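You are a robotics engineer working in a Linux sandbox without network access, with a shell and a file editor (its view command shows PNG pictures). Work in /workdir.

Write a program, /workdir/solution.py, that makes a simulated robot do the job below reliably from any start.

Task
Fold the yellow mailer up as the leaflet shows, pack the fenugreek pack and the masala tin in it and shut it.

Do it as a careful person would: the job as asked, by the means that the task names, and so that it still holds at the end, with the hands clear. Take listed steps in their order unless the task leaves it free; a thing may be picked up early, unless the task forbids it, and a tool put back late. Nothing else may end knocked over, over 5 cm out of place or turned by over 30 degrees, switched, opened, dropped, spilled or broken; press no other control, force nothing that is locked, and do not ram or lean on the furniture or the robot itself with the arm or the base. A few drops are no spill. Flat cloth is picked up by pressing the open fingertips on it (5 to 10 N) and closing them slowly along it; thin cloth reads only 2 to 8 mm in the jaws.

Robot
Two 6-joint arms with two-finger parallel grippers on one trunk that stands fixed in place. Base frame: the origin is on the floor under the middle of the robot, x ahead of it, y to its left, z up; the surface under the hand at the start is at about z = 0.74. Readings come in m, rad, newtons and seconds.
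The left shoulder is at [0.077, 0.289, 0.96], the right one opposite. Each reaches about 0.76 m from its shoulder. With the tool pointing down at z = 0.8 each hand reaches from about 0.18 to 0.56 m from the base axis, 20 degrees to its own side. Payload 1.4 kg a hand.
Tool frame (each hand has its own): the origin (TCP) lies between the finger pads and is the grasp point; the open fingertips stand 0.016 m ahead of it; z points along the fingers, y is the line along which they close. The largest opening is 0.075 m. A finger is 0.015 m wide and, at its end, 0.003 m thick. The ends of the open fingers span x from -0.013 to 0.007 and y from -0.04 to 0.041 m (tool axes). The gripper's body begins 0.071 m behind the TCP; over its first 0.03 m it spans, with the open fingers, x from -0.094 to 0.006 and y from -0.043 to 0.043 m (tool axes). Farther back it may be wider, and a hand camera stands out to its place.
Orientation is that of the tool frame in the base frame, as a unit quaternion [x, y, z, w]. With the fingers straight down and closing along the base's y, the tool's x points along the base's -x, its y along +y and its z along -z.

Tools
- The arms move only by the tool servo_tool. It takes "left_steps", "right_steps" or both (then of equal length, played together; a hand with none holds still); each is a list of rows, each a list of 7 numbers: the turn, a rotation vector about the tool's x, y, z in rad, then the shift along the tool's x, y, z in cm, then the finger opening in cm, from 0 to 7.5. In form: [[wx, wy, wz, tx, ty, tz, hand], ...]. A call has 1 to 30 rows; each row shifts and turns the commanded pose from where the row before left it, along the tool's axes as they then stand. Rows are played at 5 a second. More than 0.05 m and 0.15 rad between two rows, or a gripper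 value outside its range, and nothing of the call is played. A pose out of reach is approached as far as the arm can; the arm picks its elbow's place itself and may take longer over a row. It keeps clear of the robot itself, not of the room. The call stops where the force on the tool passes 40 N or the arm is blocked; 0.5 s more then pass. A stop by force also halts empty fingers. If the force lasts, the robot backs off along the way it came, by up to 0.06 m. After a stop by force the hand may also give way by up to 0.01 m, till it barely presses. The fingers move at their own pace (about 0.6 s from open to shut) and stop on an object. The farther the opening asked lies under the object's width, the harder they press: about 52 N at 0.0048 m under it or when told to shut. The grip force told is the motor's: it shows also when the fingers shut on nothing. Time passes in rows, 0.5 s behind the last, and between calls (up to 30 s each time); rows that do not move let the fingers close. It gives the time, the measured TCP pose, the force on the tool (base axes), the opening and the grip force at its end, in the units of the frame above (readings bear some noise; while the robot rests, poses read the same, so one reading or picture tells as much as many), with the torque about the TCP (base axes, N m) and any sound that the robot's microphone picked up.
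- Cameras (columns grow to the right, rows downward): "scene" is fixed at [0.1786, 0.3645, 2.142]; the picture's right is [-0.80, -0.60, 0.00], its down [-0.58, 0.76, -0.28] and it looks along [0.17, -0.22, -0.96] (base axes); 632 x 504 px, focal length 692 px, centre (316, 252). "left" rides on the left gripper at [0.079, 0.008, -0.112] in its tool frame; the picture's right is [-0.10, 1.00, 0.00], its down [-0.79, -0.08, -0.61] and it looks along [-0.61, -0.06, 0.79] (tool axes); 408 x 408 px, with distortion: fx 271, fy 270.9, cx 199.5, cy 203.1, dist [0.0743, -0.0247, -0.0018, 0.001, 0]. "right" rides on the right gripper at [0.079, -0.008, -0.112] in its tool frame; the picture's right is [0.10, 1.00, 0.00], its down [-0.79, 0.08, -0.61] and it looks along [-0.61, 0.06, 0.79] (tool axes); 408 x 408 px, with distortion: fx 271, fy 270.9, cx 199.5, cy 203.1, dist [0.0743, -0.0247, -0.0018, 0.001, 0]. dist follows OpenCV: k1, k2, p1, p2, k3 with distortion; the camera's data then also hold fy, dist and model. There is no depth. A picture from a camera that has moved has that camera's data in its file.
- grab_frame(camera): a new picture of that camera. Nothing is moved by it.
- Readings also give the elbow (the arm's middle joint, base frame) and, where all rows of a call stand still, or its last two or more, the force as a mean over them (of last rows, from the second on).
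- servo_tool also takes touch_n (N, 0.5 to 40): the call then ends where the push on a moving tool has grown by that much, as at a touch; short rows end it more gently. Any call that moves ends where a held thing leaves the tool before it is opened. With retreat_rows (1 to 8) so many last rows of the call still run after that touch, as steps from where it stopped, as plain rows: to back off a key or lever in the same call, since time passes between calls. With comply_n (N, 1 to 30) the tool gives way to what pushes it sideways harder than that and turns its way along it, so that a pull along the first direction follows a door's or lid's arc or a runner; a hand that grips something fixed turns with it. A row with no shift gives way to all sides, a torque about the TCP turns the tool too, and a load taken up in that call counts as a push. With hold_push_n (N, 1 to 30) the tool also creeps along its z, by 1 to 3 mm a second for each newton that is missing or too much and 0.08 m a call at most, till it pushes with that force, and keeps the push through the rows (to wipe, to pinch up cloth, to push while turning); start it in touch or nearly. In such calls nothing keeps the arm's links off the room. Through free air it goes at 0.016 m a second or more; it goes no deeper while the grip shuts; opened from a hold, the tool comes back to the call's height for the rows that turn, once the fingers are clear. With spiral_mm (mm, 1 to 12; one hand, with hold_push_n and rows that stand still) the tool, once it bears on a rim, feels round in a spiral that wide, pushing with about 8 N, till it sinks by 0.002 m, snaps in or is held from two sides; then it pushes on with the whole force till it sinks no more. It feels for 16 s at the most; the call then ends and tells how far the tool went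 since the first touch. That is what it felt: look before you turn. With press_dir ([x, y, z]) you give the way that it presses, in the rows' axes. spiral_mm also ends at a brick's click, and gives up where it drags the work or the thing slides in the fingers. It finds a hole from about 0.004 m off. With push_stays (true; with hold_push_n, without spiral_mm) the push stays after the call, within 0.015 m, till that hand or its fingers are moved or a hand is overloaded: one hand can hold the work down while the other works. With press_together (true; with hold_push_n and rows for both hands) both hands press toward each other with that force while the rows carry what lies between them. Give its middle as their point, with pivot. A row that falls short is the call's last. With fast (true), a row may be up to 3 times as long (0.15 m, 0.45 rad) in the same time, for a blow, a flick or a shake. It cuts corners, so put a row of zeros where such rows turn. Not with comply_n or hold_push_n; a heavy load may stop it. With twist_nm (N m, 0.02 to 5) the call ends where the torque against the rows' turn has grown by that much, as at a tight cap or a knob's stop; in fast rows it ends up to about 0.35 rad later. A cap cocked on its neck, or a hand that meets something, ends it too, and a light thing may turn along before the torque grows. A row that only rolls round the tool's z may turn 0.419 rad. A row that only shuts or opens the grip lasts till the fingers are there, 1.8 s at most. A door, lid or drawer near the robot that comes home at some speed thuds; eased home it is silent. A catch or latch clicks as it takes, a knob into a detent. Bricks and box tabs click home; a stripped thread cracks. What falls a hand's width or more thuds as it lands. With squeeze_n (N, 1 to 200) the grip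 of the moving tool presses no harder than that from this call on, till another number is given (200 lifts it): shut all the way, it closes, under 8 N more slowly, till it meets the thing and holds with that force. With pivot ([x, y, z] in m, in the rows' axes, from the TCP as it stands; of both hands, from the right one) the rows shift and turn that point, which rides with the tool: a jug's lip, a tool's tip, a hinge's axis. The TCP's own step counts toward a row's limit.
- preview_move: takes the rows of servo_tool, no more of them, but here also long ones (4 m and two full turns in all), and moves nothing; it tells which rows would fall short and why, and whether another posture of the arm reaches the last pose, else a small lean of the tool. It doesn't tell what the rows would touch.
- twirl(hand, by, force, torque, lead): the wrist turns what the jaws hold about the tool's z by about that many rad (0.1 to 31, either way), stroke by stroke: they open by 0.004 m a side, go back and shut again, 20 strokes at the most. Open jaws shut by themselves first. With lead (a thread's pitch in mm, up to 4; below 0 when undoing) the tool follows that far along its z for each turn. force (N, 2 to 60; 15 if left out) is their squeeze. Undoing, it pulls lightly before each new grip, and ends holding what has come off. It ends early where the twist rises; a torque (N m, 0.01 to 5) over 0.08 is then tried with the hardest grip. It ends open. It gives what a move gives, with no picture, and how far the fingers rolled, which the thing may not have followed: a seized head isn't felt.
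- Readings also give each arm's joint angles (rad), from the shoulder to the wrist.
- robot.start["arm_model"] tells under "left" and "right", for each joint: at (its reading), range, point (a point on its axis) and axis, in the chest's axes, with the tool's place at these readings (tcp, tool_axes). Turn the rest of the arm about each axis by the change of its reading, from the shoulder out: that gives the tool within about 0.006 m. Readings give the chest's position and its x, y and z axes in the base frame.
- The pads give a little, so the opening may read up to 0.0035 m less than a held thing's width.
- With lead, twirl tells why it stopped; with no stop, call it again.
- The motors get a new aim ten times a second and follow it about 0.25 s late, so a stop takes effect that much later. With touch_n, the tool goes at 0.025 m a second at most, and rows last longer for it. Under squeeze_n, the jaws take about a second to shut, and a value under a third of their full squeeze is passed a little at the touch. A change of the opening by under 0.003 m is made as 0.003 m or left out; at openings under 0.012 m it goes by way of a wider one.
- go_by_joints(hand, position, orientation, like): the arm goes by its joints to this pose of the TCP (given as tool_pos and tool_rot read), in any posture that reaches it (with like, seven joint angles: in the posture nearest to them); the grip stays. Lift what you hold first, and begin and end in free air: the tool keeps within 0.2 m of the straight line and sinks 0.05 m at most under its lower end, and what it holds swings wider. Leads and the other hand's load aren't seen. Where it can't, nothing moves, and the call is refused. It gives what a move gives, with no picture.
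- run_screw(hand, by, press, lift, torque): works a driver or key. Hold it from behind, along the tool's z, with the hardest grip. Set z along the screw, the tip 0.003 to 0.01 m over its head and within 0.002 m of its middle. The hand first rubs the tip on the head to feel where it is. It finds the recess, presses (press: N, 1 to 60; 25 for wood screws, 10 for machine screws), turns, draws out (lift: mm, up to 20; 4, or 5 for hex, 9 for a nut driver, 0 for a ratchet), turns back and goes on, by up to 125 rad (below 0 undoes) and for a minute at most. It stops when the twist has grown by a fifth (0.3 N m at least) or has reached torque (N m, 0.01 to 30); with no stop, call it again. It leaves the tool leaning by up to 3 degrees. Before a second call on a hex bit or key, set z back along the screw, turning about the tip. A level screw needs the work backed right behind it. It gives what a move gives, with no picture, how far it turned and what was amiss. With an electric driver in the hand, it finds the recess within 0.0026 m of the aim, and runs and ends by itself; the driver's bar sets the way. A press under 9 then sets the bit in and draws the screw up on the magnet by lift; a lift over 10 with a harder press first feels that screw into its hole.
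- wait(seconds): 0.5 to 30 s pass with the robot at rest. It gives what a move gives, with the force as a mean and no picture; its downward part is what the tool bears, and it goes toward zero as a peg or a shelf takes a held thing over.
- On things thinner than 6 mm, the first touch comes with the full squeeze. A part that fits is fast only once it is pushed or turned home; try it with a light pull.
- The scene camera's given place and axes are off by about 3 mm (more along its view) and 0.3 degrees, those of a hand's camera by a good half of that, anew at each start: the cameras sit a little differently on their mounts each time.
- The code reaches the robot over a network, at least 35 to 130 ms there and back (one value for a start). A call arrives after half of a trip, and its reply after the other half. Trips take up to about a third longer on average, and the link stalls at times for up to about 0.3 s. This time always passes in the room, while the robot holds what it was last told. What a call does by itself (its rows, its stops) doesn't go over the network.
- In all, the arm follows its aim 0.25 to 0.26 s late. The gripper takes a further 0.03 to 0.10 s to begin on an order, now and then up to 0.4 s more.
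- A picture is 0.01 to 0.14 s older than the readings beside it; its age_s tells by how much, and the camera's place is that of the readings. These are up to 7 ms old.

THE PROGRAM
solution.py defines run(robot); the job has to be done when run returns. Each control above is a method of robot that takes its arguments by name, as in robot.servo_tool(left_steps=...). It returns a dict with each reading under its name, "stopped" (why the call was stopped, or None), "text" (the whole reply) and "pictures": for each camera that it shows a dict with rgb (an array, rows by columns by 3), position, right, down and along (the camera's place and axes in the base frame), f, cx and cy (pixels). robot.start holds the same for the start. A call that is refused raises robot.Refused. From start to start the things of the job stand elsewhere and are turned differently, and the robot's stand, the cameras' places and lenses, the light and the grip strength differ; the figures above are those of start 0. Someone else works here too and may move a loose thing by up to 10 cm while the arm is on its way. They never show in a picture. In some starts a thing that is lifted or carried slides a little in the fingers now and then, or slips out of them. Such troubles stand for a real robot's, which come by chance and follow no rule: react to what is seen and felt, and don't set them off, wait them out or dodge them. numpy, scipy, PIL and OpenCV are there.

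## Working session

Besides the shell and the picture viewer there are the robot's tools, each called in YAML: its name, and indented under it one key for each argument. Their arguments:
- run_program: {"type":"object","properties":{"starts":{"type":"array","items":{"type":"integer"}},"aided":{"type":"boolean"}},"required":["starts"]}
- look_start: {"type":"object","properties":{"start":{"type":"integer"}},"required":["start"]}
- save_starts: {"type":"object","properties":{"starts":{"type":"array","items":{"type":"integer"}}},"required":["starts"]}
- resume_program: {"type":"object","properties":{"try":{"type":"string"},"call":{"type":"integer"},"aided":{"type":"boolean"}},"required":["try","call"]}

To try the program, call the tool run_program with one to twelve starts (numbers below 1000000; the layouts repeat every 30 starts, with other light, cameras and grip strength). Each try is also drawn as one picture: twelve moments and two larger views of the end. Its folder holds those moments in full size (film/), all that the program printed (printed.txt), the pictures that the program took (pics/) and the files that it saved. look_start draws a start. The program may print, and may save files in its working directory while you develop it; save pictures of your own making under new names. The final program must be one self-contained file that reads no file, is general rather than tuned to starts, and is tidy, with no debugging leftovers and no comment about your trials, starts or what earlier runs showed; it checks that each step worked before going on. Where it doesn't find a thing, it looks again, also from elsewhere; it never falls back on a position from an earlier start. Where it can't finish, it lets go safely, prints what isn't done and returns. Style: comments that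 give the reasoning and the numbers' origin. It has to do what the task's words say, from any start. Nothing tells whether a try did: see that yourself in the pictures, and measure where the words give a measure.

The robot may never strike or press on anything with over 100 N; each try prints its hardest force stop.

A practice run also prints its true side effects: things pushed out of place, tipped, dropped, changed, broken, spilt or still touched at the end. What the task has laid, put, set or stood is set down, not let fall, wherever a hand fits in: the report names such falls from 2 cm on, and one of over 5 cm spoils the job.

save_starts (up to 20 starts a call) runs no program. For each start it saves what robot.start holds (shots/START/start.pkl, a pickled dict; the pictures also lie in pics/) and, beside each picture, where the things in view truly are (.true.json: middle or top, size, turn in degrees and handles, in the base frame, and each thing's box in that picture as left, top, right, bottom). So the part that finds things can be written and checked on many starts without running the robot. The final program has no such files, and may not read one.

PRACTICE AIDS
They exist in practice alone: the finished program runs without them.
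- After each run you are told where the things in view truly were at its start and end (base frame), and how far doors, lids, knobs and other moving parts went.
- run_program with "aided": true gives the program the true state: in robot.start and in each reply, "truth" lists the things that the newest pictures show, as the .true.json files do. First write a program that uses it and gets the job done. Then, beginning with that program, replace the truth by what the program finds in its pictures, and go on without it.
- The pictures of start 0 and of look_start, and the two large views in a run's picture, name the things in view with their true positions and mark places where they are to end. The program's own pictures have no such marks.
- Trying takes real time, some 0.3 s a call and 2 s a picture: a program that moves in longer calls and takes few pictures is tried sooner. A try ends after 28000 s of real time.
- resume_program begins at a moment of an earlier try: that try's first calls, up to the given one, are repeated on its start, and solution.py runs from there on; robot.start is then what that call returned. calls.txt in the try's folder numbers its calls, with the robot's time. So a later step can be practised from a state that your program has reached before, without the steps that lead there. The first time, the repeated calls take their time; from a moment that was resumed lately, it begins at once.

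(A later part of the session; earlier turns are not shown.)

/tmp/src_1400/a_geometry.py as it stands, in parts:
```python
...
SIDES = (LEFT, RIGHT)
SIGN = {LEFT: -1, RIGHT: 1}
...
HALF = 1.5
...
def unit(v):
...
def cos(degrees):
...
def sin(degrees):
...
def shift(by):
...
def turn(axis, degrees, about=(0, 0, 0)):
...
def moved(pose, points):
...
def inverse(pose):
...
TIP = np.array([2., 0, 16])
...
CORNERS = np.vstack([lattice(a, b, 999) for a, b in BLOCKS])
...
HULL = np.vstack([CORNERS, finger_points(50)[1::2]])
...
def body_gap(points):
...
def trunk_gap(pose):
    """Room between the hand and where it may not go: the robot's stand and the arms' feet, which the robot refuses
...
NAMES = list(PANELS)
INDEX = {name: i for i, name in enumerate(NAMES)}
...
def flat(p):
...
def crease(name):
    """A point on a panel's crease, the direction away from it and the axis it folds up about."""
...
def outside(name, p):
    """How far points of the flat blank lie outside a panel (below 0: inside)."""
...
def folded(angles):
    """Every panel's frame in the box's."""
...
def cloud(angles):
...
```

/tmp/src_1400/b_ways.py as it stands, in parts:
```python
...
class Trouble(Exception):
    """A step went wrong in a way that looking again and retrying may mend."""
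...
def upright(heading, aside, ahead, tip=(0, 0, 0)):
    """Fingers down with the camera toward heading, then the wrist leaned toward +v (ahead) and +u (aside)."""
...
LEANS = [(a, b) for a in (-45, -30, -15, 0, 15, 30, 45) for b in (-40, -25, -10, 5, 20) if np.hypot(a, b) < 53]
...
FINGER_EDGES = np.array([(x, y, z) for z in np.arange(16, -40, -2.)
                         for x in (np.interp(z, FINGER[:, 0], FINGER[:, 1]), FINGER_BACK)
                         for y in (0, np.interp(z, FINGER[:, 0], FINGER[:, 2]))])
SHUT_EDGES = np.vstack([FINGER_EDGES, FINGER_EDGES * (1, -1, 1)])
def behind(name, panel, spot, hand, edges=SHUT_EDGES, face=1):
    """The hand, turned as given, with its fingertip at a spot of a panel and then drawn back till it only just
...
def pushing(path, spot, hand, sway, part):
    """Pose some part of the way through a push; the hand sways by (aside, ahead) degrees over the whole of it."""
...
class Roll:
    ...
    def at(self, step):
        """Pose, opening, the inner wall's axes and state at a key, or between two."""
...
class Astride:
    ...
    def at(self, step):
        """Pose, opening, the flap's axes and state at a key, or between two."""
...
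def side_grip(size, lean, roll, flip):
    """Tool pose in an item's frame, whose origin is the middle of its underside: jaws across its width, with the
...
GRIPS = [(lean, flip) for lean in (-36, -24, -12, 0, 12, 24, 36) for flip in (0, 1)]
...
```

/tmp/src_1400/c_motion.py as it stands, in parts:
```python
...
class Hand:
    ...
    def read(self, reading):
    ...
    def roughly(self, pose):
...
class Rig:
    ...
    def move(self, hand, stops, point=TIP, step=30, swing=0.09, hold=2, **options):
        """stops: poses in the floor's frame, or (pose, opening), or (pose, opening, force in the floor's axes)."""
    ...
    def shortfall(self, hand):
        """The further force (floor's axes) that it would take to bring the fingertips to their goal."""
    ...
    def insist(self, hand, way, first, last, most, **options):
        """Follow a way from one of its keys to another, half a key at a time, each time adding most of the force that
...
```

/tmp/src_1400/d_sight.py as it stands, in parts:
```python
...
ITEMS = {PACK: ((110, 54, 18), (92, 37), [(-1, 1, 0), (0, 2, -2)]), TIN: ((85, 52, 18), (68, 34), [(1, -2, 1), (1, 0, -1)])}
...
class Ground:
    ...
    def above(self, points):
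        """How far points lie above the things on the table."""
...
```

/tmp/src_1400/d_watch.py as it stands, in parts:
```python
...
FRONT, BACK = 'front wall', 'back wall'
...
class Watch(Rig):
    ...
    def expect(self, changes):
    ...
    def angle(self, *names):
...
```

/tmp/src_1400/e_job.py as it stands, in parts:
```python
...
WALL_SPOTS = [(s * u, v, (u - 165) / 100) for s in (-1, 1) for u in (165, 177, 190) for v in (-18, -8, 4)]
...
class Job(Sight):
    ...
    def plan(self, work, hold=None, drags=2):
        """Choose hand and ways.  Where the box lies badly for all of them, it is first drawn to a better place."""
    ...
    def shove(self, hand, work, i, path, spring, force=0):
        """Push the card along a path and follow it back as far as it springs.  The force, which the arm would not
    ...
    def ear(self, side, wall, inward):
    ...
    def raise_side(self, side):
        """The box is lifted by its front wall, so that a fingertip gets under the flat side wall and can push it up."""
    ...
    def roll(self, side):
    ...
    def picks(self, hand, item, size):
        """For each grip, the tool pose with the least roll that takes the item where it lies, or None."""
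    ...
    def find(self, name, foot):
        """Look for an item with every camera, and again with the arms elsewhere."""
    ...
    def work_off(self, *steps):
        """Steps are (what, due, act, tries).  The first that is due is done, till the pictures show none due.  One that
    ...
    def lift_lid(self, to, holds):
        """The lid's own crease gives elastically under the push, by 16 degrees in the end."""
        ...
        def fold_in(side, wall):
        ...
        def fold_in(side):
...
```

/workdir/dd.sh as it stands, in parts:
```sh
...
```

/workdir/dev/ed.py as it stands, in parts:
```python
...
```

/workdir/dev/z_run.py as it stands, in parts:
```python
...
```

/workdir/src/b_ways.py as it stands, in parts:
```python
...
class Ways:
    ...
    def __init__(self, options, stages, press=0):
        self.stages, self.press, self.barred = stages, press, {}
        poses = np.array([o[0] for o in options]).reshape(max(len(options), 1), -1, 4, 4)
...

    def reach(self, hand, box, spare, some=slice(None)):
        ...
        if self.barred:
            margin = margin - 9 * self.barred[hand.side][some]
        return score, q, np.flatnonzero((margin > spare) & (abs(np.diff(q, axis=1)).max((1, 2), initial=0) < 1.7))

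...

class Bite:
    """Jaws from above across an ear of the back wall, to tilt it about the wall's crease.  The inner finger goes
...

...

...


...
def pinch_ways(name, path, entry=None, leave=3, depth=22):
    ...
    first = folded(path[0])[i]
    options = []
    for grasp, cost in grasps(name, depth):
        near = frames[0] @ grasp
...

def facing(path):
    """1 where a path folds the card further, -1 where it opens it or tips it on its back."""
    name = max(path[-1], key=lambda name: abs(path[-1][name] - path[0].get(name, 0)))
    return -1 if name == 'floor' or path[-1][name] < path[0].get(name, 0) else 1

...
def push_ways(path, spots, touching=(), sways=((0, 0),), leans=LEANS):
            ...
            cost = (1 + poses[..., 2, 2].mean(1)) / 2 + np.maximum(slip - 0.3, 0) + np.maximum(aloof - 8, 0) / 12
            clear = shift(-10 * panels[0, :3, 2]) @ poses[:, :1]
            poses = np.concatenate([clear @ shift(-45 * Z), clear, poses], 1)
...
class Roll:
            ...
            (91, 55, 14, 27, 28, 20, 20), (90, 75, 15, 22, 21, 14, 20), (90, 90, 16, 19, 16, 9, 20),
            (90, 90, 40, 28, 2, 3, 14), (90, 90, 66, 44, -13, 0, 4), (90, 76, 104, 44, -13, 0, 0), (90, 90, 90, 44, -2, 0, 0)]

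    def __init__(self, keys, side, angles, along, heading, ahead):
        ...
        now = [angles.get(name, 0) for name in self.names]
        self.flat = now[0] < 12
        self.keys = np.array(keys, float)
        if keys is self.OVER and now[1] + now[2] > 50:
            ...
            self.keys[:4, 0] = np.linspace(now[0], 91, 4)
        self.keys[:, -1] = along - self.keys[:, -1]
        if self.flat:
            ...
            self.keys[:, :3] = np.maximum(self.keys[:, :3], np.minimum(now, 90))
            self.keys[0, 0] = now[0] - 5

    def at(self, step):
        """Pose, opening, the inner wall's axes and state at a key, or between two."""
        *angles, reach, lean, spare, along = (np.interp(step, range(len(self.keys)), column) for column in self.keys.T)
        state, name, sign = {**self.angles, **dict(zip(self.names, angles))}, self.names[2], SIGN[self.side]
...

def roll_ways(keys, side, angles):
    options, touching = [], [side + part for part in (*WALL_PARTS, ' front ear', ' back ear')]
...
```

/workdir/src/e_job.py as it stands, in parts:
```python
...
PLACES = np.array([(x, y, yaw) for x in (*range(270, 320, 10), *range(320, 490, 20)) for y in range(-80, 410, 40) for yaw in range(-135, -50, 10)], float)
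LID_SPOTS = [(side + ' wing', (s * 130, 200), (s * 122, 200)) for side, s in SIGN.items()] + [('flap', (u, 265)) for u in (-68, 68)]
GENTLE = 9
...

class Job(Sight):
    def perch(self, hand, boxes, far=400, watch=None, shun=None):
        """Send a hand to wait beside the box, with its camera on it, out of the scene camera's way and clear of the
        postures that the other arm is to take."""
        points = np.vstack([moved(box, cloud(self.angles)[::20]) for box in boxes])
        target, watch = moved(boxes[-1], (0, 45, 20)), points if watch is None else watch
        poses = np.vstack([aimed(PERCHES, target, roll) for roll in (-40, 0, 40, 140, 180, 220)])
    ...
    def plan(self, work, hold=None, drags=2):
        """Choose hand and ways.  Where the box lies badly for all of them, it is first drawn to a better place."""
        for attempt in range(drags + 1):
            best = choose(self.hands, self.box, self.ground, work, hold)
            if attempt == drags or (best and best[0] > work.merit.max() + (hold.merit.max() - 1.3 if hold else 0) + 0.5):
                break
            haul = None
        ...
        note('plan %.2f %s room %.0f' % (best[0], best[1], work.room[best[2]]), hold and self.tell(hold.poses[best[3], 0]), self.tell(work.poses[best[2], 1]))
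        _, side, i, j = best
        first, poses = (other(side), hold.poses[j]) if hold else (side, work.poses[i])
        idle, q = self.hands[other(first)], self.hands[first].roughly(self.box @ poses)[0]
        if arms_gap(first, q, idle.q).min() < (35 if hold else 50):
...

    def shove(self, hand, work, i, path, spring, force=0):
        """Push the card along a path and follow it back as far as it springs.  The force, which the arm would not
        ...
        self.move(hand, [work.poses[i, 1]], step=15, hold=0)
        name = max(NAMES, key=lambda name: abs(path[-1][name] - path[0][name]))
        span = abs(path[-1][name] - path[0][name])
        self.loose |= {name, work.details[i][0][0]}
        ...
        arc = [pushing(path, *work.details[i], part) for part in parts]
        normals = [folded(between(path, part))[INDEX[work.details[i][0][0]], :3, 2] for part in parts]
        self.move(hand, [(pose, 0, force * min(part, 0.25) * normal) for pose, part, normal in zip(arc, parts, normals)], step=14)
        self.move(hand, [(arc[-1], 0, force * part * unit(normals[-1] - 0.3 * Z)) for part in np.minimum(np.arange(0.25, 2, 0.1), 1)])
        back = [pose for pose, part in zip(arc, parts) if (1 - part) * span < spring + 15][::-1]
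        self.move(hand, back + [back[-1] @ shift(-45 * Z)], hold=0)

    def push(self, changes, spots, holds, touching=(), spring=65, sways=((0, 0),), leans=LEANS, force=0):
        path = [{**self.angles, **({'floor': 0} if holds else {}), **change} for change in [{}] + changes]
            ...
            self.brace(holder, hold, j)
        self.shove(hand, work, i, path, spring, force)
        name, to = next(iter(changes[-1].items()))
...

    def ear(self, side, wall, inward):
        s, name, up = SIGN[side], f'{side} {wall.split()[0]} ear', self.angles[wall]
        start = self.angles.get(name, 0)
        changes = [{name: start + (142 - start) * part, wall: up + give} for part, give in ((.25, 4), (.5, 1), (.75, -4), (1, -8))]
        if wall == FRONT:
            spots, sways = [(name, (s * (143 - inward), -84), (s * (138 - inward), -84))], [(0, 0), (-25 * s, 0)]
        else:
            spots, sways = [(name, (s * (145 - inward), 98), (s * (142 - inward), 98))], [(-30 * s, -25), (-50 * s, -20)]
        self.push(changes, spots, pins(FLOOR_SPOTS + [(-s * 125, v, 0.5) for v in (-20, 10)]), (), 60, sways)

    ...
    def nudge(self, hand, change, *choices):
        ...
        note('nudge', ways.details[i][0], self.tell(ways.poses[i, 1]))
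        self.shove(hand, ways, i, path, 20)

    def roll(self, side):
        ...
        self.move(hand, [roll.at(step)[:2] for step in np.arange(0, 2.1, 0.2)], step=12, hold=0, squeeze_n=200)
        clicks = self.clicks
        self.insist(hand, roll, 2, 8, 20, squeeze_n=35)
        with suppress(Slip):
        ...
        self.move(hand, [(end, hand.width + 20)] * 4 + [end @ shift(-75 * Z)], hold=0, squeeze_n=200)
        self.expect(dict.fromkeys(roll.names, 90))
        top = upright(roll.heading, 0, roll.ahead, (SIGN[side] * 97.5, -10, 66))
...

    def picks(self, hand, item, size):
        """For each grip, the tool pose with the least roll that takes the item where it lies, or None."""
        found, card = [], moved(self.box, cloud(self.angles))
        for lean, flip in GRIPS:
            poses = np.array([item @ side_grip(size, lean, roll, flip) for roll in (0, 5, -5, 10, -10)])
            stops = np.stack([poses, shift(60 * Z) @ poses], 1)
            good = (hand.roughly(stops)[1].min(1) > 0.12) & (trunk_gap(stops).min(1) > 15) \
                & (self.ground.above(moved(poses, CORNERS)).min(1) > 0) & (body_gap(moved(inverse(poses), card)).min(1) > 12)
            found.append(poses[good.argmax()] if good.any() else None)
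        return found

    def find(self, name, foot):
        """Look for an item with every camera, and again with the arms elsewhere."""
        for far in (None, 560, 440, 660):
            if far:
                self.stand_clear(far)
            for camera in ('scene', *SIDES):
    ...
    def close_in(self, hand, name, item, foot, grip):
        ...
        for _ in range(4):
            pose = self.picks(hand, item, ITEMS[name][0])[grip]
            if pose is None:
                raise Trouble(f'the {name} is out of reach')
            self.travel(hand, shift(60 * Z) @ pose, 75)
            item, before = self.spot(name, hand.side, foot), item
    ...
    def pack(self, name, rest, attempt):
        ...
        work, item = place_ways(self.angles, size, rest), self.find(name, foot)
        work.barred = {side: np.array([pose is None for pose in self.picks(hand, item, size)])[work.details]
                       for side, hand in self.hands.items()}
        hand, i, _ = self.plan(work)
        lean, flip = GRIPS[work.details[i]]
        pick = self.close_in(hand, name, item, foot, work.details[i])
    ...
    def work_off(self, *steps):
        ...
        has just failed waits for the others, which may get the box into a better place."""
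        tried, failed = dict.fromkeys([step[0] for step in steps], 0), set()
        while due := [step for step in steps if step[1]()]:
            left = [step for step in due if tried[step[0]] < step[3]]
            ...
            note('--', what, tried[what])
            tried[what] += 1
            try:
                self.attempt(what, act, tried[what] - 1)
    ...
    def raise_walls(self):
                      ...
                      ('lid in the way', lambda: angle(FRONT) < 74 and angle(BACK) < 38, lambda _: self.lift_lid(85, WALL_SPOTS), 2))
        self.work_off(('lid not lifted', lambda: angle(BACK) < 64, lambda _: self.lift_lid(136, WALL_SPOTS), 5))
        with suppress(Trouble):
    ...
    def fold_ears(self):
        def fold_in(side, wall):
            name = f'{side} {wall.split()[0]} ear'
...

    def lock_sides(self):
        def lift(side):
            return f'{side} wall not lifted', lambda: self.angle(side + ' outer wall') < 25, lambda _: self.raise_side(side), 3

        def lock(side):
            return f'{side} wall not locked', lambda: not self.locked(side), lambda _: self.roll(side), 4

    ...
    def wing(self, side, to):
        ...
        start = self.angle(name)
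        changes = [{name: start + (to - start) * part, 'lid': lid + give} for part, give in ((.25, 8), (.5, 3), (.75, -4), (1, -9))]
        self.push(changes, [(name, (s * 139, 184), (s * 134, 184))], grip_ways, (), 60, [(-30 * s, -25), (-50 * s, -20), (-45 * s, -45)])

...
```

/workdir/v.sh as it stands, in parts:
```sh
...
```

```bash
cd /workdir; grep -h "heard" runs/092_start*/out.txt | sed 's/^[0-9]* //' | sort | uniq -c
cat > /tmp/e1.py <<'EOF'
exec(open('dev/ed.py').read())
# 1, 2: roll
sub(B,"(90, 90, 66, 44, -13, 0, 4), (90, 76, 104, 44, -13, 0, 0), (90, 90, 90, 44, -2, 0, 0)]",
"""(90, 90, 66, 44, -8, 0, 4), (90, 70, 110, 44, -4, 0, 0), (90, 90, 90, 44, -14, 0, 0)]
    # A wall that has been rolled and has sprung back is stood up by the outer finger before the inner one comes down on
    # it.  For the first seven keys: the outer fingertip's distance from the floor's crease, the lean and the opening.
    AGAIN = [(50, 46, 72), (50, 41, 67), (50, 32, 60), (52, 24, 46), (52, 16, 36), (48, 9, 33), (44, 2, 30)]""")
between(B,"        self.flat = now[0] < 12\n","        self.keys[:, -1] = along","""        self.flat, self.again = now[0] < 12, keys is self.OVER and now[1] + now[2] > 50
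        self.keys = np.array(keys, float)
""")
sub(B,"self.keys[0, 0] = now[0] - 5","self.keys[0, 0] = now[0] - (8 if self.again else 5)")
between(B,"        *angles, reach, lean, spare, along = (np.interp","def roll_ways",'''        *angles, reach, lean, spare, along = keyed(self.keys, step)
        state, sign = {**self.angles, **dict(zip(self.names, angles))}, SIGN[self.side]
        panels = dict(zip(NAMES, folded(state)))
        if self.again and step < len(self.AGAIN):
            reach, lean, opening = keyed(self.AGAIN, step)
            name, spot, finger = self.names[0], (sign * (103.2 + reach), along), sign
        else:
            name, spot, finger = self.names[2], (sign * (173 + reach), along), -sign
            tip = moved(panels[name], (*spot, -HALF))
            across = 104.7 + spare - sign * tip[0]
            opening = np.clip(across / cos(lean) if lean > 0 else across * cos(lean) - (64.6 - tip[2]) * sin(lean), 0, 72)
        hand = upright(self.heading, sign * lean, self.ahead)
        mirror = np.array([1, np.sign(hand[0, 1]) * finger, 1])
        gap = Y * mirror * opening / 2
        edges = FINGER_EDGES * mirror + gap if opening else SHUT_EDGES
        return behind(name, panels[name], spot, hand @ shift(-gap), edges), opening, panels[self.names[2]][:3, :3], state


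''')
sub(B,"class Bite:",'''def keyed(keys, step):
    """The numbers of a table at one of its rows, or between two."""
    return [np.interp(step, range(len(keys)), column) for column in np.transpose(keys)]


class Bite:''')
sub(B,"(np.interp(step, range(len(self.keys)), column) for column in self.keys.T)","keyed(self.keys, step)")
between(E,"        clicks = self.clicks\n        self.insist(hand, roll","        self.expect(dict.fromkeys(roll.names, 90))","""        clicks, end = self.clicks, roll.at(9)[0]
        self.insist(hand, roll, 2, 8, 20, squeeze_n=35)
        with suppress(Slip):
            self.move(hand, [roll.at(step)[:2] for step in (8.25, 8.5, 8.75)] + [(end, 0)], hold=8, squeeze_n=28)
        # Squeezed flat, the wall may stand on its two tabs just beyond their slots.  Leaning inward pries it open again.
        for squeeze, lean in ((28, 0), (28, 6), (28, 12), (28, 17), (45, 0), (45, 8), (45, 16), (45, 21)):
            if self.clicks < clicks + 2:
                leaning = turn(Y, -SIGN[side] * lean, moved(end, TIP) + 15 * Z) @ end
                with suppress(Trouble):
                    self.move(hand, [(leaning, 0, -12 * Z)], swing=0.04, squeeze_n=squeeze)
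        with suppress(Slip):
            self.move(hand, [(end, 0)], swing=0.04, squeeze_n=20)
        self.move(hand, [(end, hand.width + 20)] * 4 + [end @ shift(-75 * Z)], hold=0, squeeze_n=200)
""")
# 3
sub(E,"(s * 130, 200), (s * 122, 200)","(s * 122, 200), (s * 106, 200)")
# 4
sub(B,'''def facing(path):
    """1 where a path folds the card further, -1 where it opens it or tips it on its back."""
    name = max(path[-1], key=lambda name: abs(path[-1][name] - path[0].get(name, 0)))
''','''def moving(path):
    """The crease that a path turns the most."""
    return max(path[-1], key=lambda name: abs(path[-1][name] - path[0].get(name, 0)))


def facing(path):
    """1 where a path folds the card further, -1 where it opens it or tips it on its back."""
    name = moving(path)
''')
between(B,"    options = []\n    for spot in spots:","            clear = shift(-10",'''    options, face, (hinge, out, _) = [], facing(path), crease(moving(path))
    for spot in spots:
        panels = np.array([folded(state)[INDEX[spot[0]]] for state in states])
        normals = face * panels[:, :3, 2]
        for sway in sways:
            poses = np.stack([pushing(path, spot, hands, sway, part) for part in parts], 1)
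            # Fingers that have to move along their own length towards the wrist would only slide off the edge.
            slip = -(poses[..., :3, 2] * normals).sum(-1).min(1)
            # Where the shaft bears on the panel's edge instead of the tip on its face, the push has other levers;
            # and close to the crease it would take more force than the soft arm gives.
            aloof = -(face * moved(inverse(panels) @ poses, TIP)[:, :3, 2]).min(1)
            local = moved(inverse(panels[3:]) @ poses[:, 3:], SHUT_EDGES)
            bearing = (outside(spot[0], local) < 0) & (face * local[..., 2] > -HALF - 2)
            lever = np.where(bearing, abs((local - hinge) @ out), 999).min((1, 2)) / abs((flat(spot[-1]) - hinge) @ out)
            cost = (1 + poses[..., 2, 2].mean(1)) / 2 + np.maximum(slip - 0.3, 0) + np.maximum(aloof - 8, 0) / 12 \\
                + 2 * np.maximum(0.75 - lever, 0)
''')
sub(B,"shift(-10 * panels[0, :3, 2])","shift(-10 * normals[0])")
sub(E,"def shove(self, hand, work, i, path, spring, force=0):","def shove(self, hand, work, i, path, spring, force=0, more=0):")
sub(E,"""the whole at the end.\"\"\"""","""the whole at the end; up to so much more is added there
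        if the arm has given way.\"\"\"""")
sub(E,"        name = max(NAMES, key=lambda name: abs(path[-1][name] - path[0][name]))\n","        name = moving(path)\n")
sub(E,"normals = [folded(between(path, part))[INDEX[work.details[i][0][0]], :3, 2] for part in parts]","normals = [facing(path) * folded(between(path, part))[INDEX[work.details[i][0][0]], :3, 2] for part in parts]")
sub(E,"""        self.move(hand, [(arc[-1], 0, force * part * unit(normals[-1] - 0.3 * Z)) for part in np.minimum(np.arange(0.25, 2, 0.1), 1)])
""","""        if more:
            for _ in range(3):
                force = np.clip(force + 0.7 * self.shortfall(hand) @ normals[-1], force, more)
                note('  more %.1f' % force)
                self.move(hand, [(arc[-1], 0, force * normals[-1])], hold=3)
        else:
            self.move(hand, [(arc[-1], 0, force * part * unit(normals[-1] - 0.3 * Z)) for part in np.minimum(np.arange(0.25, 2, 0.1), 1)])
""")
sub(E,"leans=LEANS, force=0):","leans=LEANS, force=0, more=0):")
sub(E,"self.shove(hand, work, i, path, spring, force)","self.shove(hand, work, i, path, spring, force, more)")
sub(E,"def ear(self, side, wall, inward):","def ear(self, side, wall, to):")
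sub(E,"(142 - start) * part","(to - start) * part")
sub(E,"(s * (143 - inward), -84), (s * (138 - inward), -84)","(s * 143, -84), (s * 138, -84)")
sub(E,"(s * (145 - inward), 98), (s * (142 - inward), 98)","(s * 145, 98), (s * 142, 98)")
sub(E,"for v in (-20, 10)]), (), 60, sways)","for v in (-20, 10)]), (), 60, sways, more=5)")
sub(E,"[(-30 * s, -25), (-50 * s, -20), (-45 * s, -45)])","[(-30 * s, -25), (-50 * s, -20), (-45 * s, -45)], more=5)")
sub(E,"self.shove(hand, ways, i, path, 20)","self.shove(hand, ways, i, path, 20, more=3)")
between(E,"        def fold_in(side, wall):","    def lock_sides","""        def fold_in(side, wall, least):
            name = f'{side} {wall.split()[0]} ear'
            return f'{name} not in', lambda: self.angle(name) < least, lambda attempt: self.ear(side, wall, 142 + attempt % 3 * 5), 3

        # The side wall can push an ear the rest of the way, but less surely the more of it is left.
        with suppress(Trouble):
            self.work_off(*(fold_in(side, wall, 74) for side in SIDES for wall in (FRONT, BACK)))
        self.work_off(*(fold_in(side, wall, 58) for side in SIDES for wall in (FRONT, BACK)))

""")
# 5
sub(B,"self.stages, self.press, self.barred = stages, press, {}","self.stages, self.press, self.barred = stages, press, None")
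sub(B,"self.barred[hand.side][some]","self.barred(hand.side, box)[some]")
between(E,"    def picks(self","    def find(self",'''    def picks(self, hand, item, size):
        """Tool poses that take an item where it lies, for each grip with five rolls, the least first; and a function
        that tells which of them the hand can get to with the box at some place."""
        poses = item @ np.array([[side_grip(size, lean, roll, flip) for roll in (0, 5, -5, 10, -10)] for lean, flip in GRIPS])
        stops, card = np.stack([poses, shift(60 * Z) @ poses], 2), cloud(self.angles)[::2]
        good = (hand.roughly(stops)[1].min(2) > 0.12) & (trunk_gap(stops).min(2) > 15) & (self.ground.above(moved(poses, CORNERS)).min(2) > 0)

        def free(box):
            points, clear = moved(box, card), good.copy()
            points = points[np.linalg.norm((points - item[:3, 3])[:, :2], axis=1) < 220]
            clear[good] = body_gap(moved(inverse(poses[good]), points)).min(1, initial=99) > 12
            return clear

        return poses, free

''')
sub(E,"""            pose = self.picks(hand, item, ITEMS[name][0])[grip]
            if pose is None:
                raise Trouble(f'the {name} is out of reach')
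""","""            poses, free = self.picks(hand, item, ITEMS[name][0])
            if not (rolls := free(self.box)[grip]).any():
                raise Trouble(f'the {name} is out of reach')
            pose = poses[grip, rolls.argmax()]
""")
between(E,"        work.barred = {side","        hand, i, _ = self.plan(work)\n        lean, flip","""        free = {side: self.picks(hand, item, size)[1] for side, hand in self.hands.items()}
        work.barred = lambda side, box: ~free[side](box).any(1)[work.details]
""")
EOF
python3 /tmp/e1.py && sh dd.sh 1 8
```

```text
     12 !! ['heard: click, click']
#1 BWL(l1.9)(l1.9) engaged -0.5 53.8; levered 62 53.8; FWL T26(l1.9) FWL1 R132(l1.2) FWU R140 >360,200,-105(r1.9) LL L136(r0.8) BWU(r0.4) LFEI(l1.4) more 0.0; more 0.0; more 0.0; LBEI(l0.0) more 0.0; more 0.0; more 0.0; RFEI >380,160,-75(r1.8) more 0.0; more 0.0; more 0.0; RBEI >340,80,-75(r0.0) more 0.0; more 0.0; more 0.0; RWL >380,160,-95(r1.9) LWL(l1.7) RWL >380,160,-75(r0.3) nudge('flap',(68, 265)) [68 131 193 h-74 l72,-10]; more 0.0; more 0.0; more 0.0; LWL >400,160,-95(l1.2) nudge('left wing',(-134, 195)) [-134 59 134 h0 l-0,-10]; more 0.0; more 0.0; more 0.0; FPP >360,120,-115(r1.1) holds 54.0; MTP(r1.7) holds 54.0; RWF >380,160,-135(r0.8) more 0.0; more 0.0; more 0.0; LWF >360,160,-105(l1.3) more 0.0; more 0.0; more 0.0; FB >420,200,-115(r0.9) LS >400,320,-135(l1.5) DONE; dry ok 1079 s sim, 119 s cpu;
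#8 BWL(l1.9)(l1.8) engaged -0.5 53.8; levered 62 53.8; FWL T26(l1.9) FWL1 R124(l1.6) FWU R140 >400,200,-115(r1.9) LL L136(r0.1) BWU(r0.2) LFEI(l1.4) more 0.0; more 0.0; more 0.0; LBEI >400,160,-105(l0.2) more 0.0; more 0.0; more 0.0; RFEI >420,200,-75(r1.8) more 0.0; more 0.0; more 0.0; RBEI(r-0.6) more 0.0; more 0.0; more 0.0; RWL >420,200,-95(r1.8) LWL(l1.4) RWL >400,200,-75(r0.2) nudge('flap',(68, 265)) [68 135 192 h-83 l65,-20]; more 0.0; more 0.0; more 0.0; LWL >400,200,-95(l1.2) nudge('left wing',(-134, 195)) [-134 59 134 h0 l-0,-10]; more 0.0; more 0.0; more 0.0; FPP >380,160,-125(r1.1) holds 54.0; MTP(r1.5) holds 54.0; RWF >380,160,-135(r0.8) more 0.0; more 0.0; more 0.0; LWF >360,160,-105(l1.3) more 0.0; more 0.0; more 0.0; FB >420,200,-115(r0.9) LS >400,320,-135(l1.5) DONE; dry ok 1090 s sim, 113 s cpu;
```

```bash
cd /workdir; grep -A3 -E "lift_lid|back ear|back wall not up|wing not" /tmp/dry_8.txt | grep -E "^--|^plan"; echo; grep -A3 -E "lift_lid|back ear|back wall not up|wing not" runs/092_start38/out.txt | grep -E "^--|^plan"; echo;  for s in 30 31 39 32 33 34 35 36 37 40 41; do grep -A4 -E "lift_lid" runs/092_start$s/out.txt | grep -E "^plan" | head -1; done
```

```text
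-- lift_lid 136
plan 0.11 right room 12 [-165 -18 1 h-15 l-15,4] [122 198 35 h-57 l50,20]
-- back wall not up 0
plan 0.29 right room 5 [-177 -18 2 h30 l-27,-15] [82 90 45 h-68 l38,30]
-- left front ear not in 0
plan 1.42 left room 18 [80 -30 2 h0 l15,5] [-143 -81 20 h0 l-29,-10]
--
-- left back ear not in 0
plan 0.23 left room 6 [125 -20 2 h62 l15,5] [-140 91 35 h0 l-29,-10]
--
-- right back ear not in 0
plan -0.68 right room 7 [-80 -30 2 h-62 l15,-10] [137 109 26 h-108 l40,-25]
--
-- right wing not folded 0
plan 0.89 right room 10 [-57 -64 80 h1 l15,-3] [139 81 123 h104 l42,20]
--
-- left wing not folded 0
plan 1.33 left room 12 [74 -64 76 h3 l45,-2] [-139 80 123 h35 l-29,-10]

-- lift_lid 136
--
-- lift_lid 136
plan 0.59 right room 15 [-177 -18 2 h-45 l-0,-0] [129 197 35 h-51 l52,30]
--
-- back wall not up 0
plan -0.15 right room 4 [-190 -8 2 h60 l-15,-27] [82 92 43 h-65 l45,30]
--
-- back wall not up 1
plan 0.07 right room 6 [-190 -8 2 h60 l-15,-27] [82 84 48 h-68 l38,30]
--
-- left back ear not in 0
--
-- right back ear not in 0
plan -0.48 right room 8 [-80 -30 2 h-62 l15,-10] [137 112 23 h-108 l40,-25]

plan 0.91 right room 18 [-190 -18 1 h-45 l-6,6] [129 196 38 h-51 l52,30]
plan 0.89 right room 18 [-190 -18 1 h-45 l-6,6] [130 196 39 h-51 l52,30]
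plan 0.72 right room 17 [-190 -18 2 h-30 l-21,12] [130 196 37 h-59 l58,20]
plan 0.12 right room 17 [-177 -18 2 h15 l-31,-8] [129 194 44 h-59 l58,20]
plan 0.56 right room 18 [-177 -8 2 h45 l-22,-22] [130 195 40 h-51 l52,30]
plan 0.88 right room 17 [-190 -18 1 h-45 l-6,6] [129 197 35 h-59 l58,20]
plan 0.40 right room 16 [-177 -18 2 h15 l-31,-8] [129 197 36 h-68 l63,10]
plan 0.96 right room 18 [-190 -18 2 h-30 l-21,12] [130 193 47 h-59 l58,20]
plan 0.69 right room 17 [-190 -18 1 h-60 l-4,7] [130 197 36 h-59 l58,20]
plan 0.78 right room 18 [-190 -18 1 h-45 l-6,6] [130 195 40 h-59 l58,20]
```

```bash
cd /workdir; cat > dev/x.py <<'EOF'
exec(open('/workdir/dev/x_main.py').read())
CASES={(37,309):(LEFT,-8,-31),(40,377):(LEFT,-8,-31),(35,283):(RIGHT,0,-38),(35,331):(LEFT,-8,-31)}
def case(g,run=92):
    for (s,c),v in CASES.items():
        t=float(open('/workdir/runs/%03d_start%d/calls.txt'%(run,s)).read().split('\n')[c-1].split()[1])
        if abs(t-g.robot.start['t'])<.3: g.load(run,c,s); return v
def resumed(g):
    side,along,ahead=case(g); g.loud=True; s=SIGN[side]
    hand=g.hands[other(next(iter(g.holds)))]; holder=g.hands[other(hand.side)]
    roll=Roll(Roll.OVER,side,{**g.angles,BACK:88,'lid':9},along,-90,ahead)
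    g.move(hand, [roll.at(step)[:2] for step in np.arange(0, 2.1, 0.2)], step=12, hold=0, squeeze_n=200)
    g.insist(hand,roll,2,8,20,squeeze_n=35)
    end=roll.at(9)[0]
    with suppress(Slip): g.move(hand,[roll.at(step)[:2] for step in (8.25,8.5,8.75)]+[(end,0)],hold=8,squeeze_n=28)
    g.move(hand, [(end, hand.width + 20)] * 4 + [end @ shift(-75 * Z)], hold=0, squeeze_n=200)
    g.expect(dict.fromkeys(roll.names, 90)); g.unbrace(holder); g.review()
    g.lock_sides(); note('LOCKED')
EOF
cat src/a_*.py src/b_*.py src/c_*.py src/d_*.py dev/d_aid.py src/e_*.py dev/z_run.py dev/x.py > solution.py
```

```text
(no output)
```

resume_program:
  try: "092_start37"
  call: 309
  aided: true

```text
start 37: the program ran to its end; ended at 959 s after 138 calls; force stops 0; side effects: none; picture: runs/095_start37/film.png
truly, at the start (base frame, m): yellow mailer middle [0.386, 0.103, 0.742], turned -111.0 degrees; fenugreek pack middle [0.363, -0.203, 0.758], turned 52.0 degrees; yellow mailer inside top [0.39, 0.102, 0.743], turned -111.0 degrees; masala tin middle [0.437, -0.261, 0.758], turned 52.0 degrees; yellow mailer front wall middle [0.299, 0.136, 0.742], turned to -0.0 degrees (shut 90.0, open 0.0); yellow mailer right front ear middle [0.255, 0.017, 0.742], turned to -0.0 degrees (shut 90.0, open 0.0); yellow mailer right outer wall middle [0.338, -0.023, 0.742], turned to -0.0 degrees (shut 90.0, open 0.0); yellow mailer back wall middle [0.473, 0.07, 0.742], turned to -0.0 degrees (shut 90.0, open 0.0); yellow mailer left front ear middle [0.345, 0.255, 0.742], turned to -0.0 degrees (shut 90.0, open 0.0); yellow mailer right wall top middle [0.325, -0.056, 0.742], turned to 0.0 degrees (shut 90.0, open 0.0); yellow mailer left outer wall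 middle [0.434, 0.229, 0.742], turned to -0.0 degrees (shut 90.0, open 0.0); yellow mailer right back ear middle [0.426, -0.049, 0.742], turned to -0.0 degrees (shut 90.0, open 0.0); yellow mailer right inner wall middle [0.313, -0.088, 0.742], turned to 0.0 degrees (shut 90.0, open 0.0); yellow mailer left wall top middle [0.446, 0.262, 0.742], turned to 0.0 degrees (shut 90.0, open 0.0); yellow mailer left back ear middle [0.517, 0.19, 0.742], turned to 0.0 degrees (shut 90.0, open 0.0); yellow mailer left inner wall middle [0.458, 0.294, 0.742], turned to 0.0 degrees (shut 90.0, open 0.0)
truly, at the end (base frame, m): yellow mailer middle [0.372, 0.163, 0.741], turned -96.0 degrees; fenugreek pack middle [0.37, -0.207, 0.758], turned 50.0 degrees; yellow mailer inside top [0.376, 0.163, 0.743], turned -96.0 degrees; masala tin middle [0.442, -0.266, 0.758], turned 50.0 degrees; yellow mailer right lid wing middle [0.424, 0.042, 0.865], turned to 1.2 degrees (shut 90.0, open 0.0); yellow mailer right wall top middle [0.362, 0.064, 0.804], turned to 91.2 degrees (shut 90.0, open 0.0); yellow mailer tuck flap middle [0.437, 0.157, 0.952], turned to -0.1 degrees (shut 90.0, open 0.0); yellow mailer left lid wing middle [0.447, 0.272, 0.865], turned to -1.4 degrees (shut 90.0, open 0.0); yellow mailer right front ear middle [0.328, 0.067, 0.772], turned to 89.5 degrees (shut 90.0, open 0.0); yellow mailer left wall top middle [0.382, 0.263, 0.805], turned to 80.5 degrees (shut 90.0, open 0.0); yellow mailer right outer wall middle [0.362, 0.06, 0.773], turned to 89.6 degrees (shut 90.0, open 0.0); yellow mailer right inner wall middle [0.363, 0.067, 0.773], turned to 88.1 degrees (shut 90.0, open 0.0); yellow mailer lid middle [0.435, 0.157, 0.864], turned to -0.6 degrees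 (shut 90.0, open 0.0); yellow mailer front wall middle [0.31, 0.169, 0.773], turned to 88.9 degrees (shut 90.0, open 0.0); yellow mailer left outer wall middle [0.382, 0.266, 0.773], turned to 89.6 degrees (shut 90.0, open 0.0); yellow mailer left inner wall middle [0.382, 0.259, 0.775], turned to 98.7 degrees (shut 90.0, open 0.0)
truly, parts that move: yellow mailer front wall turns from 90 (shut) to 0 (open) degrees: -0 at the start, -0 to 89.5 on the way, 88.9 at the end; yellow mailer right front ear turns from 90 (shut) to 0 (open) degrees: -0 at the start, -0 to 90 on the way, 89.5 at the end; yellow mailer right outer wall turns from 90 (shut) to 0 (open) degrees: -0 at the start, -0 to 90.5 on the way, 89.6 at the end; yellow mailer back wall turns from 90 (shut) to 0 (open) degrees: -0 at the start, -0 to 89.4 on the way, 89.4 at the end; yellow mailer left front ear turns from 90 (shut) to 0 (open) degrees: -0 at the start, -0 to 90.1 on the way, 89.5 at the end; yellow mailer right wall top turns from 90 (shut) to 0 (open) degrees: 0 at the start, 0 to 91.2 on the way, 91.2 at the end; yellow mailer left outer wall turns from 90 (shut) to 0 (open) degrees: -0 at the start, -0 to 90.4 on the way, 89.6 at the end; yellow mailer right back ear turns from 90 (shut) to 0 (open) degrees: -0 at the start, -0 to 93.7 on the way, 89.5 at the end
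```

```bash
cd /workdir; H=130 W=150 G='zzz' sh v.sh 095 37
```

```text
#### 37
310 l -113 -32 93 F -4 1 -0 w25 FW=86 RFE=83 ROW=48 BW=82 LFE=90 RWT=52 LOW=90 RBE=81 RIW=62 LWT=6 LBE=90 LIW=5
311 l -116 -29 88 F -5 2 1 w41 LWT=9 LIW=8
312 l -110 -28 84 F -5 2 1 w56 LWT=20 LIW=13
313 l -101 -28 76 F -5 1 2 w59 LWT=38 LBE=92
314 l -96 -28 67 F -2 2 2 w59 LWT=54
315 l -99 -28 61 F -2 -0 0 w53 LOW=84 LWT=76 LBE=88
316 l -99 -27 62 F -2 1 2 w46 LWT=79
317 l -97 -27 60 F -2 -1 4 w44 LBE=90 LIW=17
318 l -95 -27 60 F -2 -0 6 w38 LWT=76 LIW=25
319 l -94 -27 53 F -0 -1 5 w37 LOW=88 LWT=62 LBE=94 LIW=56
320 l -96 -15 48 F 1 2 1 w35 LWT=70 LBE=89 LIW=63
321 l -97 -14 36 F 1 -1 5 w35 LWT=78 LIW=70
322 l -97 -9 27 F 1 -1 4 w32 LIW=80
323 l -103 -7 23 F -1 -5 7 w9 LOW=90 LWT=68 LIW=112
324 l -98 -39 90 F -0 2 0 w29 LFE=84 LOW=51 LWT=44 LBE=81 LIW=61
325 r 63 -77 76 F -3 -1 -1 w44 B(36 2 5) FW=82 RFE=80 ROW=45 LFE=78 LOW=44 RBE=79 RIW=64 LBE=80
330 == t=744 [ 384.2  162.2 -100.2] q84  
-- right wall not locked 0
drag [ 384.2  162.2 -100.2] [400. 160. -75.]
334 l 28 -73 35 F 1 -1 2 w45 
335 l 28 -71 35 F 1 -1 3 w2 
336 l 56 -32 36 F -2 -3 0 w2 B(2 21 24) tilt1 FW=80
337 l 33 -83 82 F -1 1 -1 w44 
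341 == t=771 [402.1 156.9 -75.5] q89  
344 l -35 -76 41 F -2 0 2 w44 
345 l -39 -75 37 F 1 -2 13 w2 B(1 -7 1) FW=88 RFE=84 BW=80 LFE=84
348 r 88 -30 58 F 3 -3 1 w60 RFE=88 ROW=79 RWT=50 RBE=87 RIW=60
349 r 90 -29 56 F 2 -3 2 w52 
350 r 88 -31 57 F 4 -4 -1 w46 ROW=86 RBE=89
351 r 88 -31 56 F 4 -4 -0 w43 
352 r 89 -30 55 F 5 -3 0 w34 ROW=90 RWT=52 RBE=93 RIW=63
353 r 89 -30 54 F 4 -4 0 w34 
354 r 89 -27 52 F 5 -5 1 w34 RWT=56 RIW=68
355 r 91 -26 48 F 5 -4 2 w30 RWT=60 RIW=75
356 r 90 -26 47 F 4 -4 3 w30 RIW=76
357 r 90 -25 46 F 5 -4 3 w30 
358 r 94 -24 44 F 1 -1 5 w26 RFE=90 RIW=87
359 r 91 -17 31 F 5 -5 3 w29 RIW=94
360 r 92 -12 24 F 6 -5 3 w32 RIW=96
361 r 102 -8 23 F -0 0 1 w9 BW=82 RWT=64 RBE=90 RIW=116
362 r 103 -12 18 F 1 -1 16 w9 
363 r 102 -12 19 F 7 -5 15 w12 RWT=69 RIW=111
364 r 104 -12 19 F 9 -5 15 w16 RWT=74 RIW=106
365 r 104 -12 19 F 7 -4 14 w20 RWT=76 RIW=104
366 r 101 -12 18 F 0 4 10 w9 RWT=72 RIW=108
367 r 100 -11 17 F 13 -8 13 w12 RWT=78 RIW=102
368 !! ['heard: click, click']
368 r 101 -11 16 F 12 -5 14 w17 RWT=82 RIW=99
369 r 101 -7 18 F -2 5 0 w9 BW=85
370 r 93 -44 85 F -3 3 -1 w30 LBE=83
371 r 102 -14 77 F -0 0 1 w0 
374 r 98 -12 68 F 0 -1 4 w0 
375 r 97 -14 66 F -1 0 13 w0 
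376 r 98 -16 64 F -1 -0 17 w0 RWT=86 RIW=95
377 r 98 -16 64 F -1 0 17 w0 
378 r 98 -16 64 F -1 0 18 w0 
379 r 99 -12 83 F 1 -1 -2 w0 
380 l -63 -68 80 F 1 -1 -2 w44 B(-5 -7 0) LOW=34
385 == t=844 [389.  158.  -74.7] q86 BW=88 
-- left wall not locked 0
drag [389.  158.  -74.7] [ 400.  200. -105.]
389 l 42 -65 36 F -0 -0 2 w43 
390 l 42 -65 35 F 1 -0 2 w2 
391 l -34 -59 37 F 3 2 -0 w2 B(-39 18 -30) FW=90
392 l 48 -70 84 F -1 -1 -1 w44 B(0 -4 0)
397 == t=871 [ 396.4  199.9 -104.4] q90  
400 r 52 -64 43 F 4 -1 1 w43 
401 r 52 -66 40 F -0 1 13 w2 tilt3 LOW=36
nudge ('left wing', (-134, 195)) [-134 54 134 h0 l-0,-10]
404 l -135 48 129 F -0 0 2 w0 tilt3
405 l -136 71 123 F 2 -6 -2 w0 FW=87 LOW=39 L=-3 LLW=-6
  more 0.6
406 l -134 74 124 F 1 -6 0 w0 
  more 0.8
407 l -133 76 124 F 0 -4 0 w0 LFE=82
  more 0.8
408 l -133 76 124 F 1 -4 -1 w0 
409 l -137 59 174 F 1 0 -1 w0 L=-2 LLW=-2
412 l -85 -41 61 F -4 2 -2 w60 LFE=89 LOW=85 LBE=89
413 l -86 -40 59 F -3 2 -0 w53 
414 l -86 -39 59 F -4 1 -1 w47 LOW=88
415 l -86 -38 58 F -3 2 -0 w41 LOW=90
416 l -88 -36 57 F -4 2 -1 w35 LWT=46 LIW=63
417 l -88 -36 54 F -4 1 1 w35 LWT=48 LIW=65
418 l -89 -35 52 F -4 2 1 w32 LWT=52 LIW=70
419 l -89 -33 48 F -3 1 1 w32 LWT=55 LIW=75
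420 l -90 -33 46 F -3 2 0 w28 LWT=58 LIW=80
421 l -90 -33 42 F -1 -3 3 w28 
422 l -94 -32 39 F 0 -3 2 w26 LWT=62 LIW=86
423 l -90 -30 30 F -2 -1 4 w29 LIW=88
424 l -91 -25 24 F -3 -1 3 w32 LWT=65 LIW=91
425 l -101 -22 19 F -1 -3 3 w9 LWT=68 LIW=112
426 l -101 -26 15 F -2 2 16 w9 
427 l -101 -25 17 F -9 2 9 w12 LWT=74 LIW=106
428 !! ['heard: click, click']
428 l -102 -25 14 F -7 1 16 w17 LWT=80 LIW=100
429 l -102 -21 19 F -1 -2 -3 w10 tilt1
430 l -98 -42 91 F 0 -0 -2 w30 tilt2
431 l -97 -16 75 F 0 1 1 w0 tilt2 FW=88
436 l -97 -13 63 F 1 1 5 w0 tilt1
437 l -98 -14 61 F 1 2 11 w0 FW=87
438 l -99 -16 59 F 0 4 14 w0 
439 l -99 -16 59 F 1 1 16 w0 
440 l -99 -16 59 F 1 1 15 w0 
441 l -98 -7 90 F 1 -0 -2 w0 tilt2 LIW=99
442 r 77 -79 78 F -3 1 0 w44 B(40 -10 9) FW=89 RWT=91 RIW=88
447 == t=958 [372.9 163.3 -95.5] q88 BW=89 
LOCKED
```

```bash
cd /workdir; cat > /tmp/e2.py <<'EOF'
exec(open('dev/ed.py').read())
sub(E,'''        """Choose hand and ways.  Where the box lies badly for all of them, it is first drawn to a better place."""
''','''        """Choose hand and ways.  Where the box lies badly for all of them, it is first drawn to a better place.
        A step that keeps failing turns more and more to other ways than those that it has used."""
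        for pose in self.used[:-1]:
            work.merit -= 0.4 * (np.linalg.norm(moved(work.poses[:, -1], HULL) - moved(pose, HULL), axis=-1).mean(1) < 50)
''')
sub(E,"        _, side, i, j = best\n","        _, side, i, j = best\n        self.used.append(work.poses[i, -1])\n")
sub(E,"""        tried, failed = dict.fromkeys([step[0] for step in steps], 0), set()
""","""        tried, used, failed = {step[0]: 0 for step in steps}, {step[0]: [] for step in steps}, set()
""")
sub(E,"            tried[what] += 1\n","            tried[what], self.used = tried[what] + 1, used[what]\n")
sub(E,"class Job(Sight):\n","""class Job(Sight):
    def __init__(self, robot):
        super().__init__(robot)
        self.used = []

""")
sub(E,"lambda _: self.lift_lid(136, WALL_SPOTS), 5))","lambda _: self.lift_lid(136, WALL_SPOTS), 7))")
sub(E,"lambda _: self.raise_side(side), 3","lambda _: self.raise_side(side), 4")
sub(E,"lambda _: self.roll(side), 4","lambda _: self.roll(side), 6")
EOF
python3 /tmp/e2.py && echo "exec(open('/workdir/dev/x_main.py').read())" > dev/x.py && sh dd.sh 14 17 | sed 's/ more 0.0;//g'
```

```text
#14 BWL(l1.9)(l1.9) engaged -0.5 53.8; levered 62 53.8; FWL T26(l1.9) FWL1 R124(l1.5) FWU R140 >420,280,-115(r1.8) LL L136(r0.4) BWU(r0.0) LFEI >340,240,-105(l1.4) LBEI(l-0.1) RFEI >420,320,-95(r1.6) RBEI >380,320,-95(r-0.6) RWL >480,320,-115(r1.9) LWL >440,200,-85(l1.8) RWL >400,200,-75(r0.2) nudge('flap',(68, 265)) [68 135 192 h-83 l65,-20]; LWL >400,200,-95(l1.2) nudge('left wing',(-134, 195)) [-134 59 134 h0 l-0,-10]; FPP >360,160,-125(r1.1) holds 54.0; MTP(r1.5) holds 54.0; RWF >380,160,-135(r0.8) LWF >380,200,-95(l1.3) FB(r0.9) LS >400,200,-55(l1.5) DONE; dry ok 1085 s sim, 94 s cpu;
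#17 BWL(l1.1)(l1.1) engaged -0.5 53.8; levered 62 53.8; FWL T26(l2.0) FWL1 R124(l1.9) LL L136 >440,280,-105 >460,200,-115(r0.0) BWU(r0.1) LFEI(l1.0) LBEI >400,200,-95(l0.1) RFEI >460,240,-75(r1.8) RBEI >420,200,-85(r-0.2) RWL >480,280,-85(r1.8) LWL >460,120,-95(l1.8) RWL >480,120,-75(r0.2) nudge('flap',(68, 265)) [68 156 187 h50 l65,-20]; LWL >480,160,-105(l1.2) nudge('left wing',(-134, 195)) [-134 59 134 h-0 l-14,-25]; FPP >420,120,-125(r1.1) holds 54.0; MTP(r1.5) holds 54.0; RWF >420,200,-135(r0.8) LWF >420,200,-85(l1.3) FB(r1.1) LS >440,160,-65(l1.4) DONE; dry ok 1116 s sim, 105 s cpu;
```

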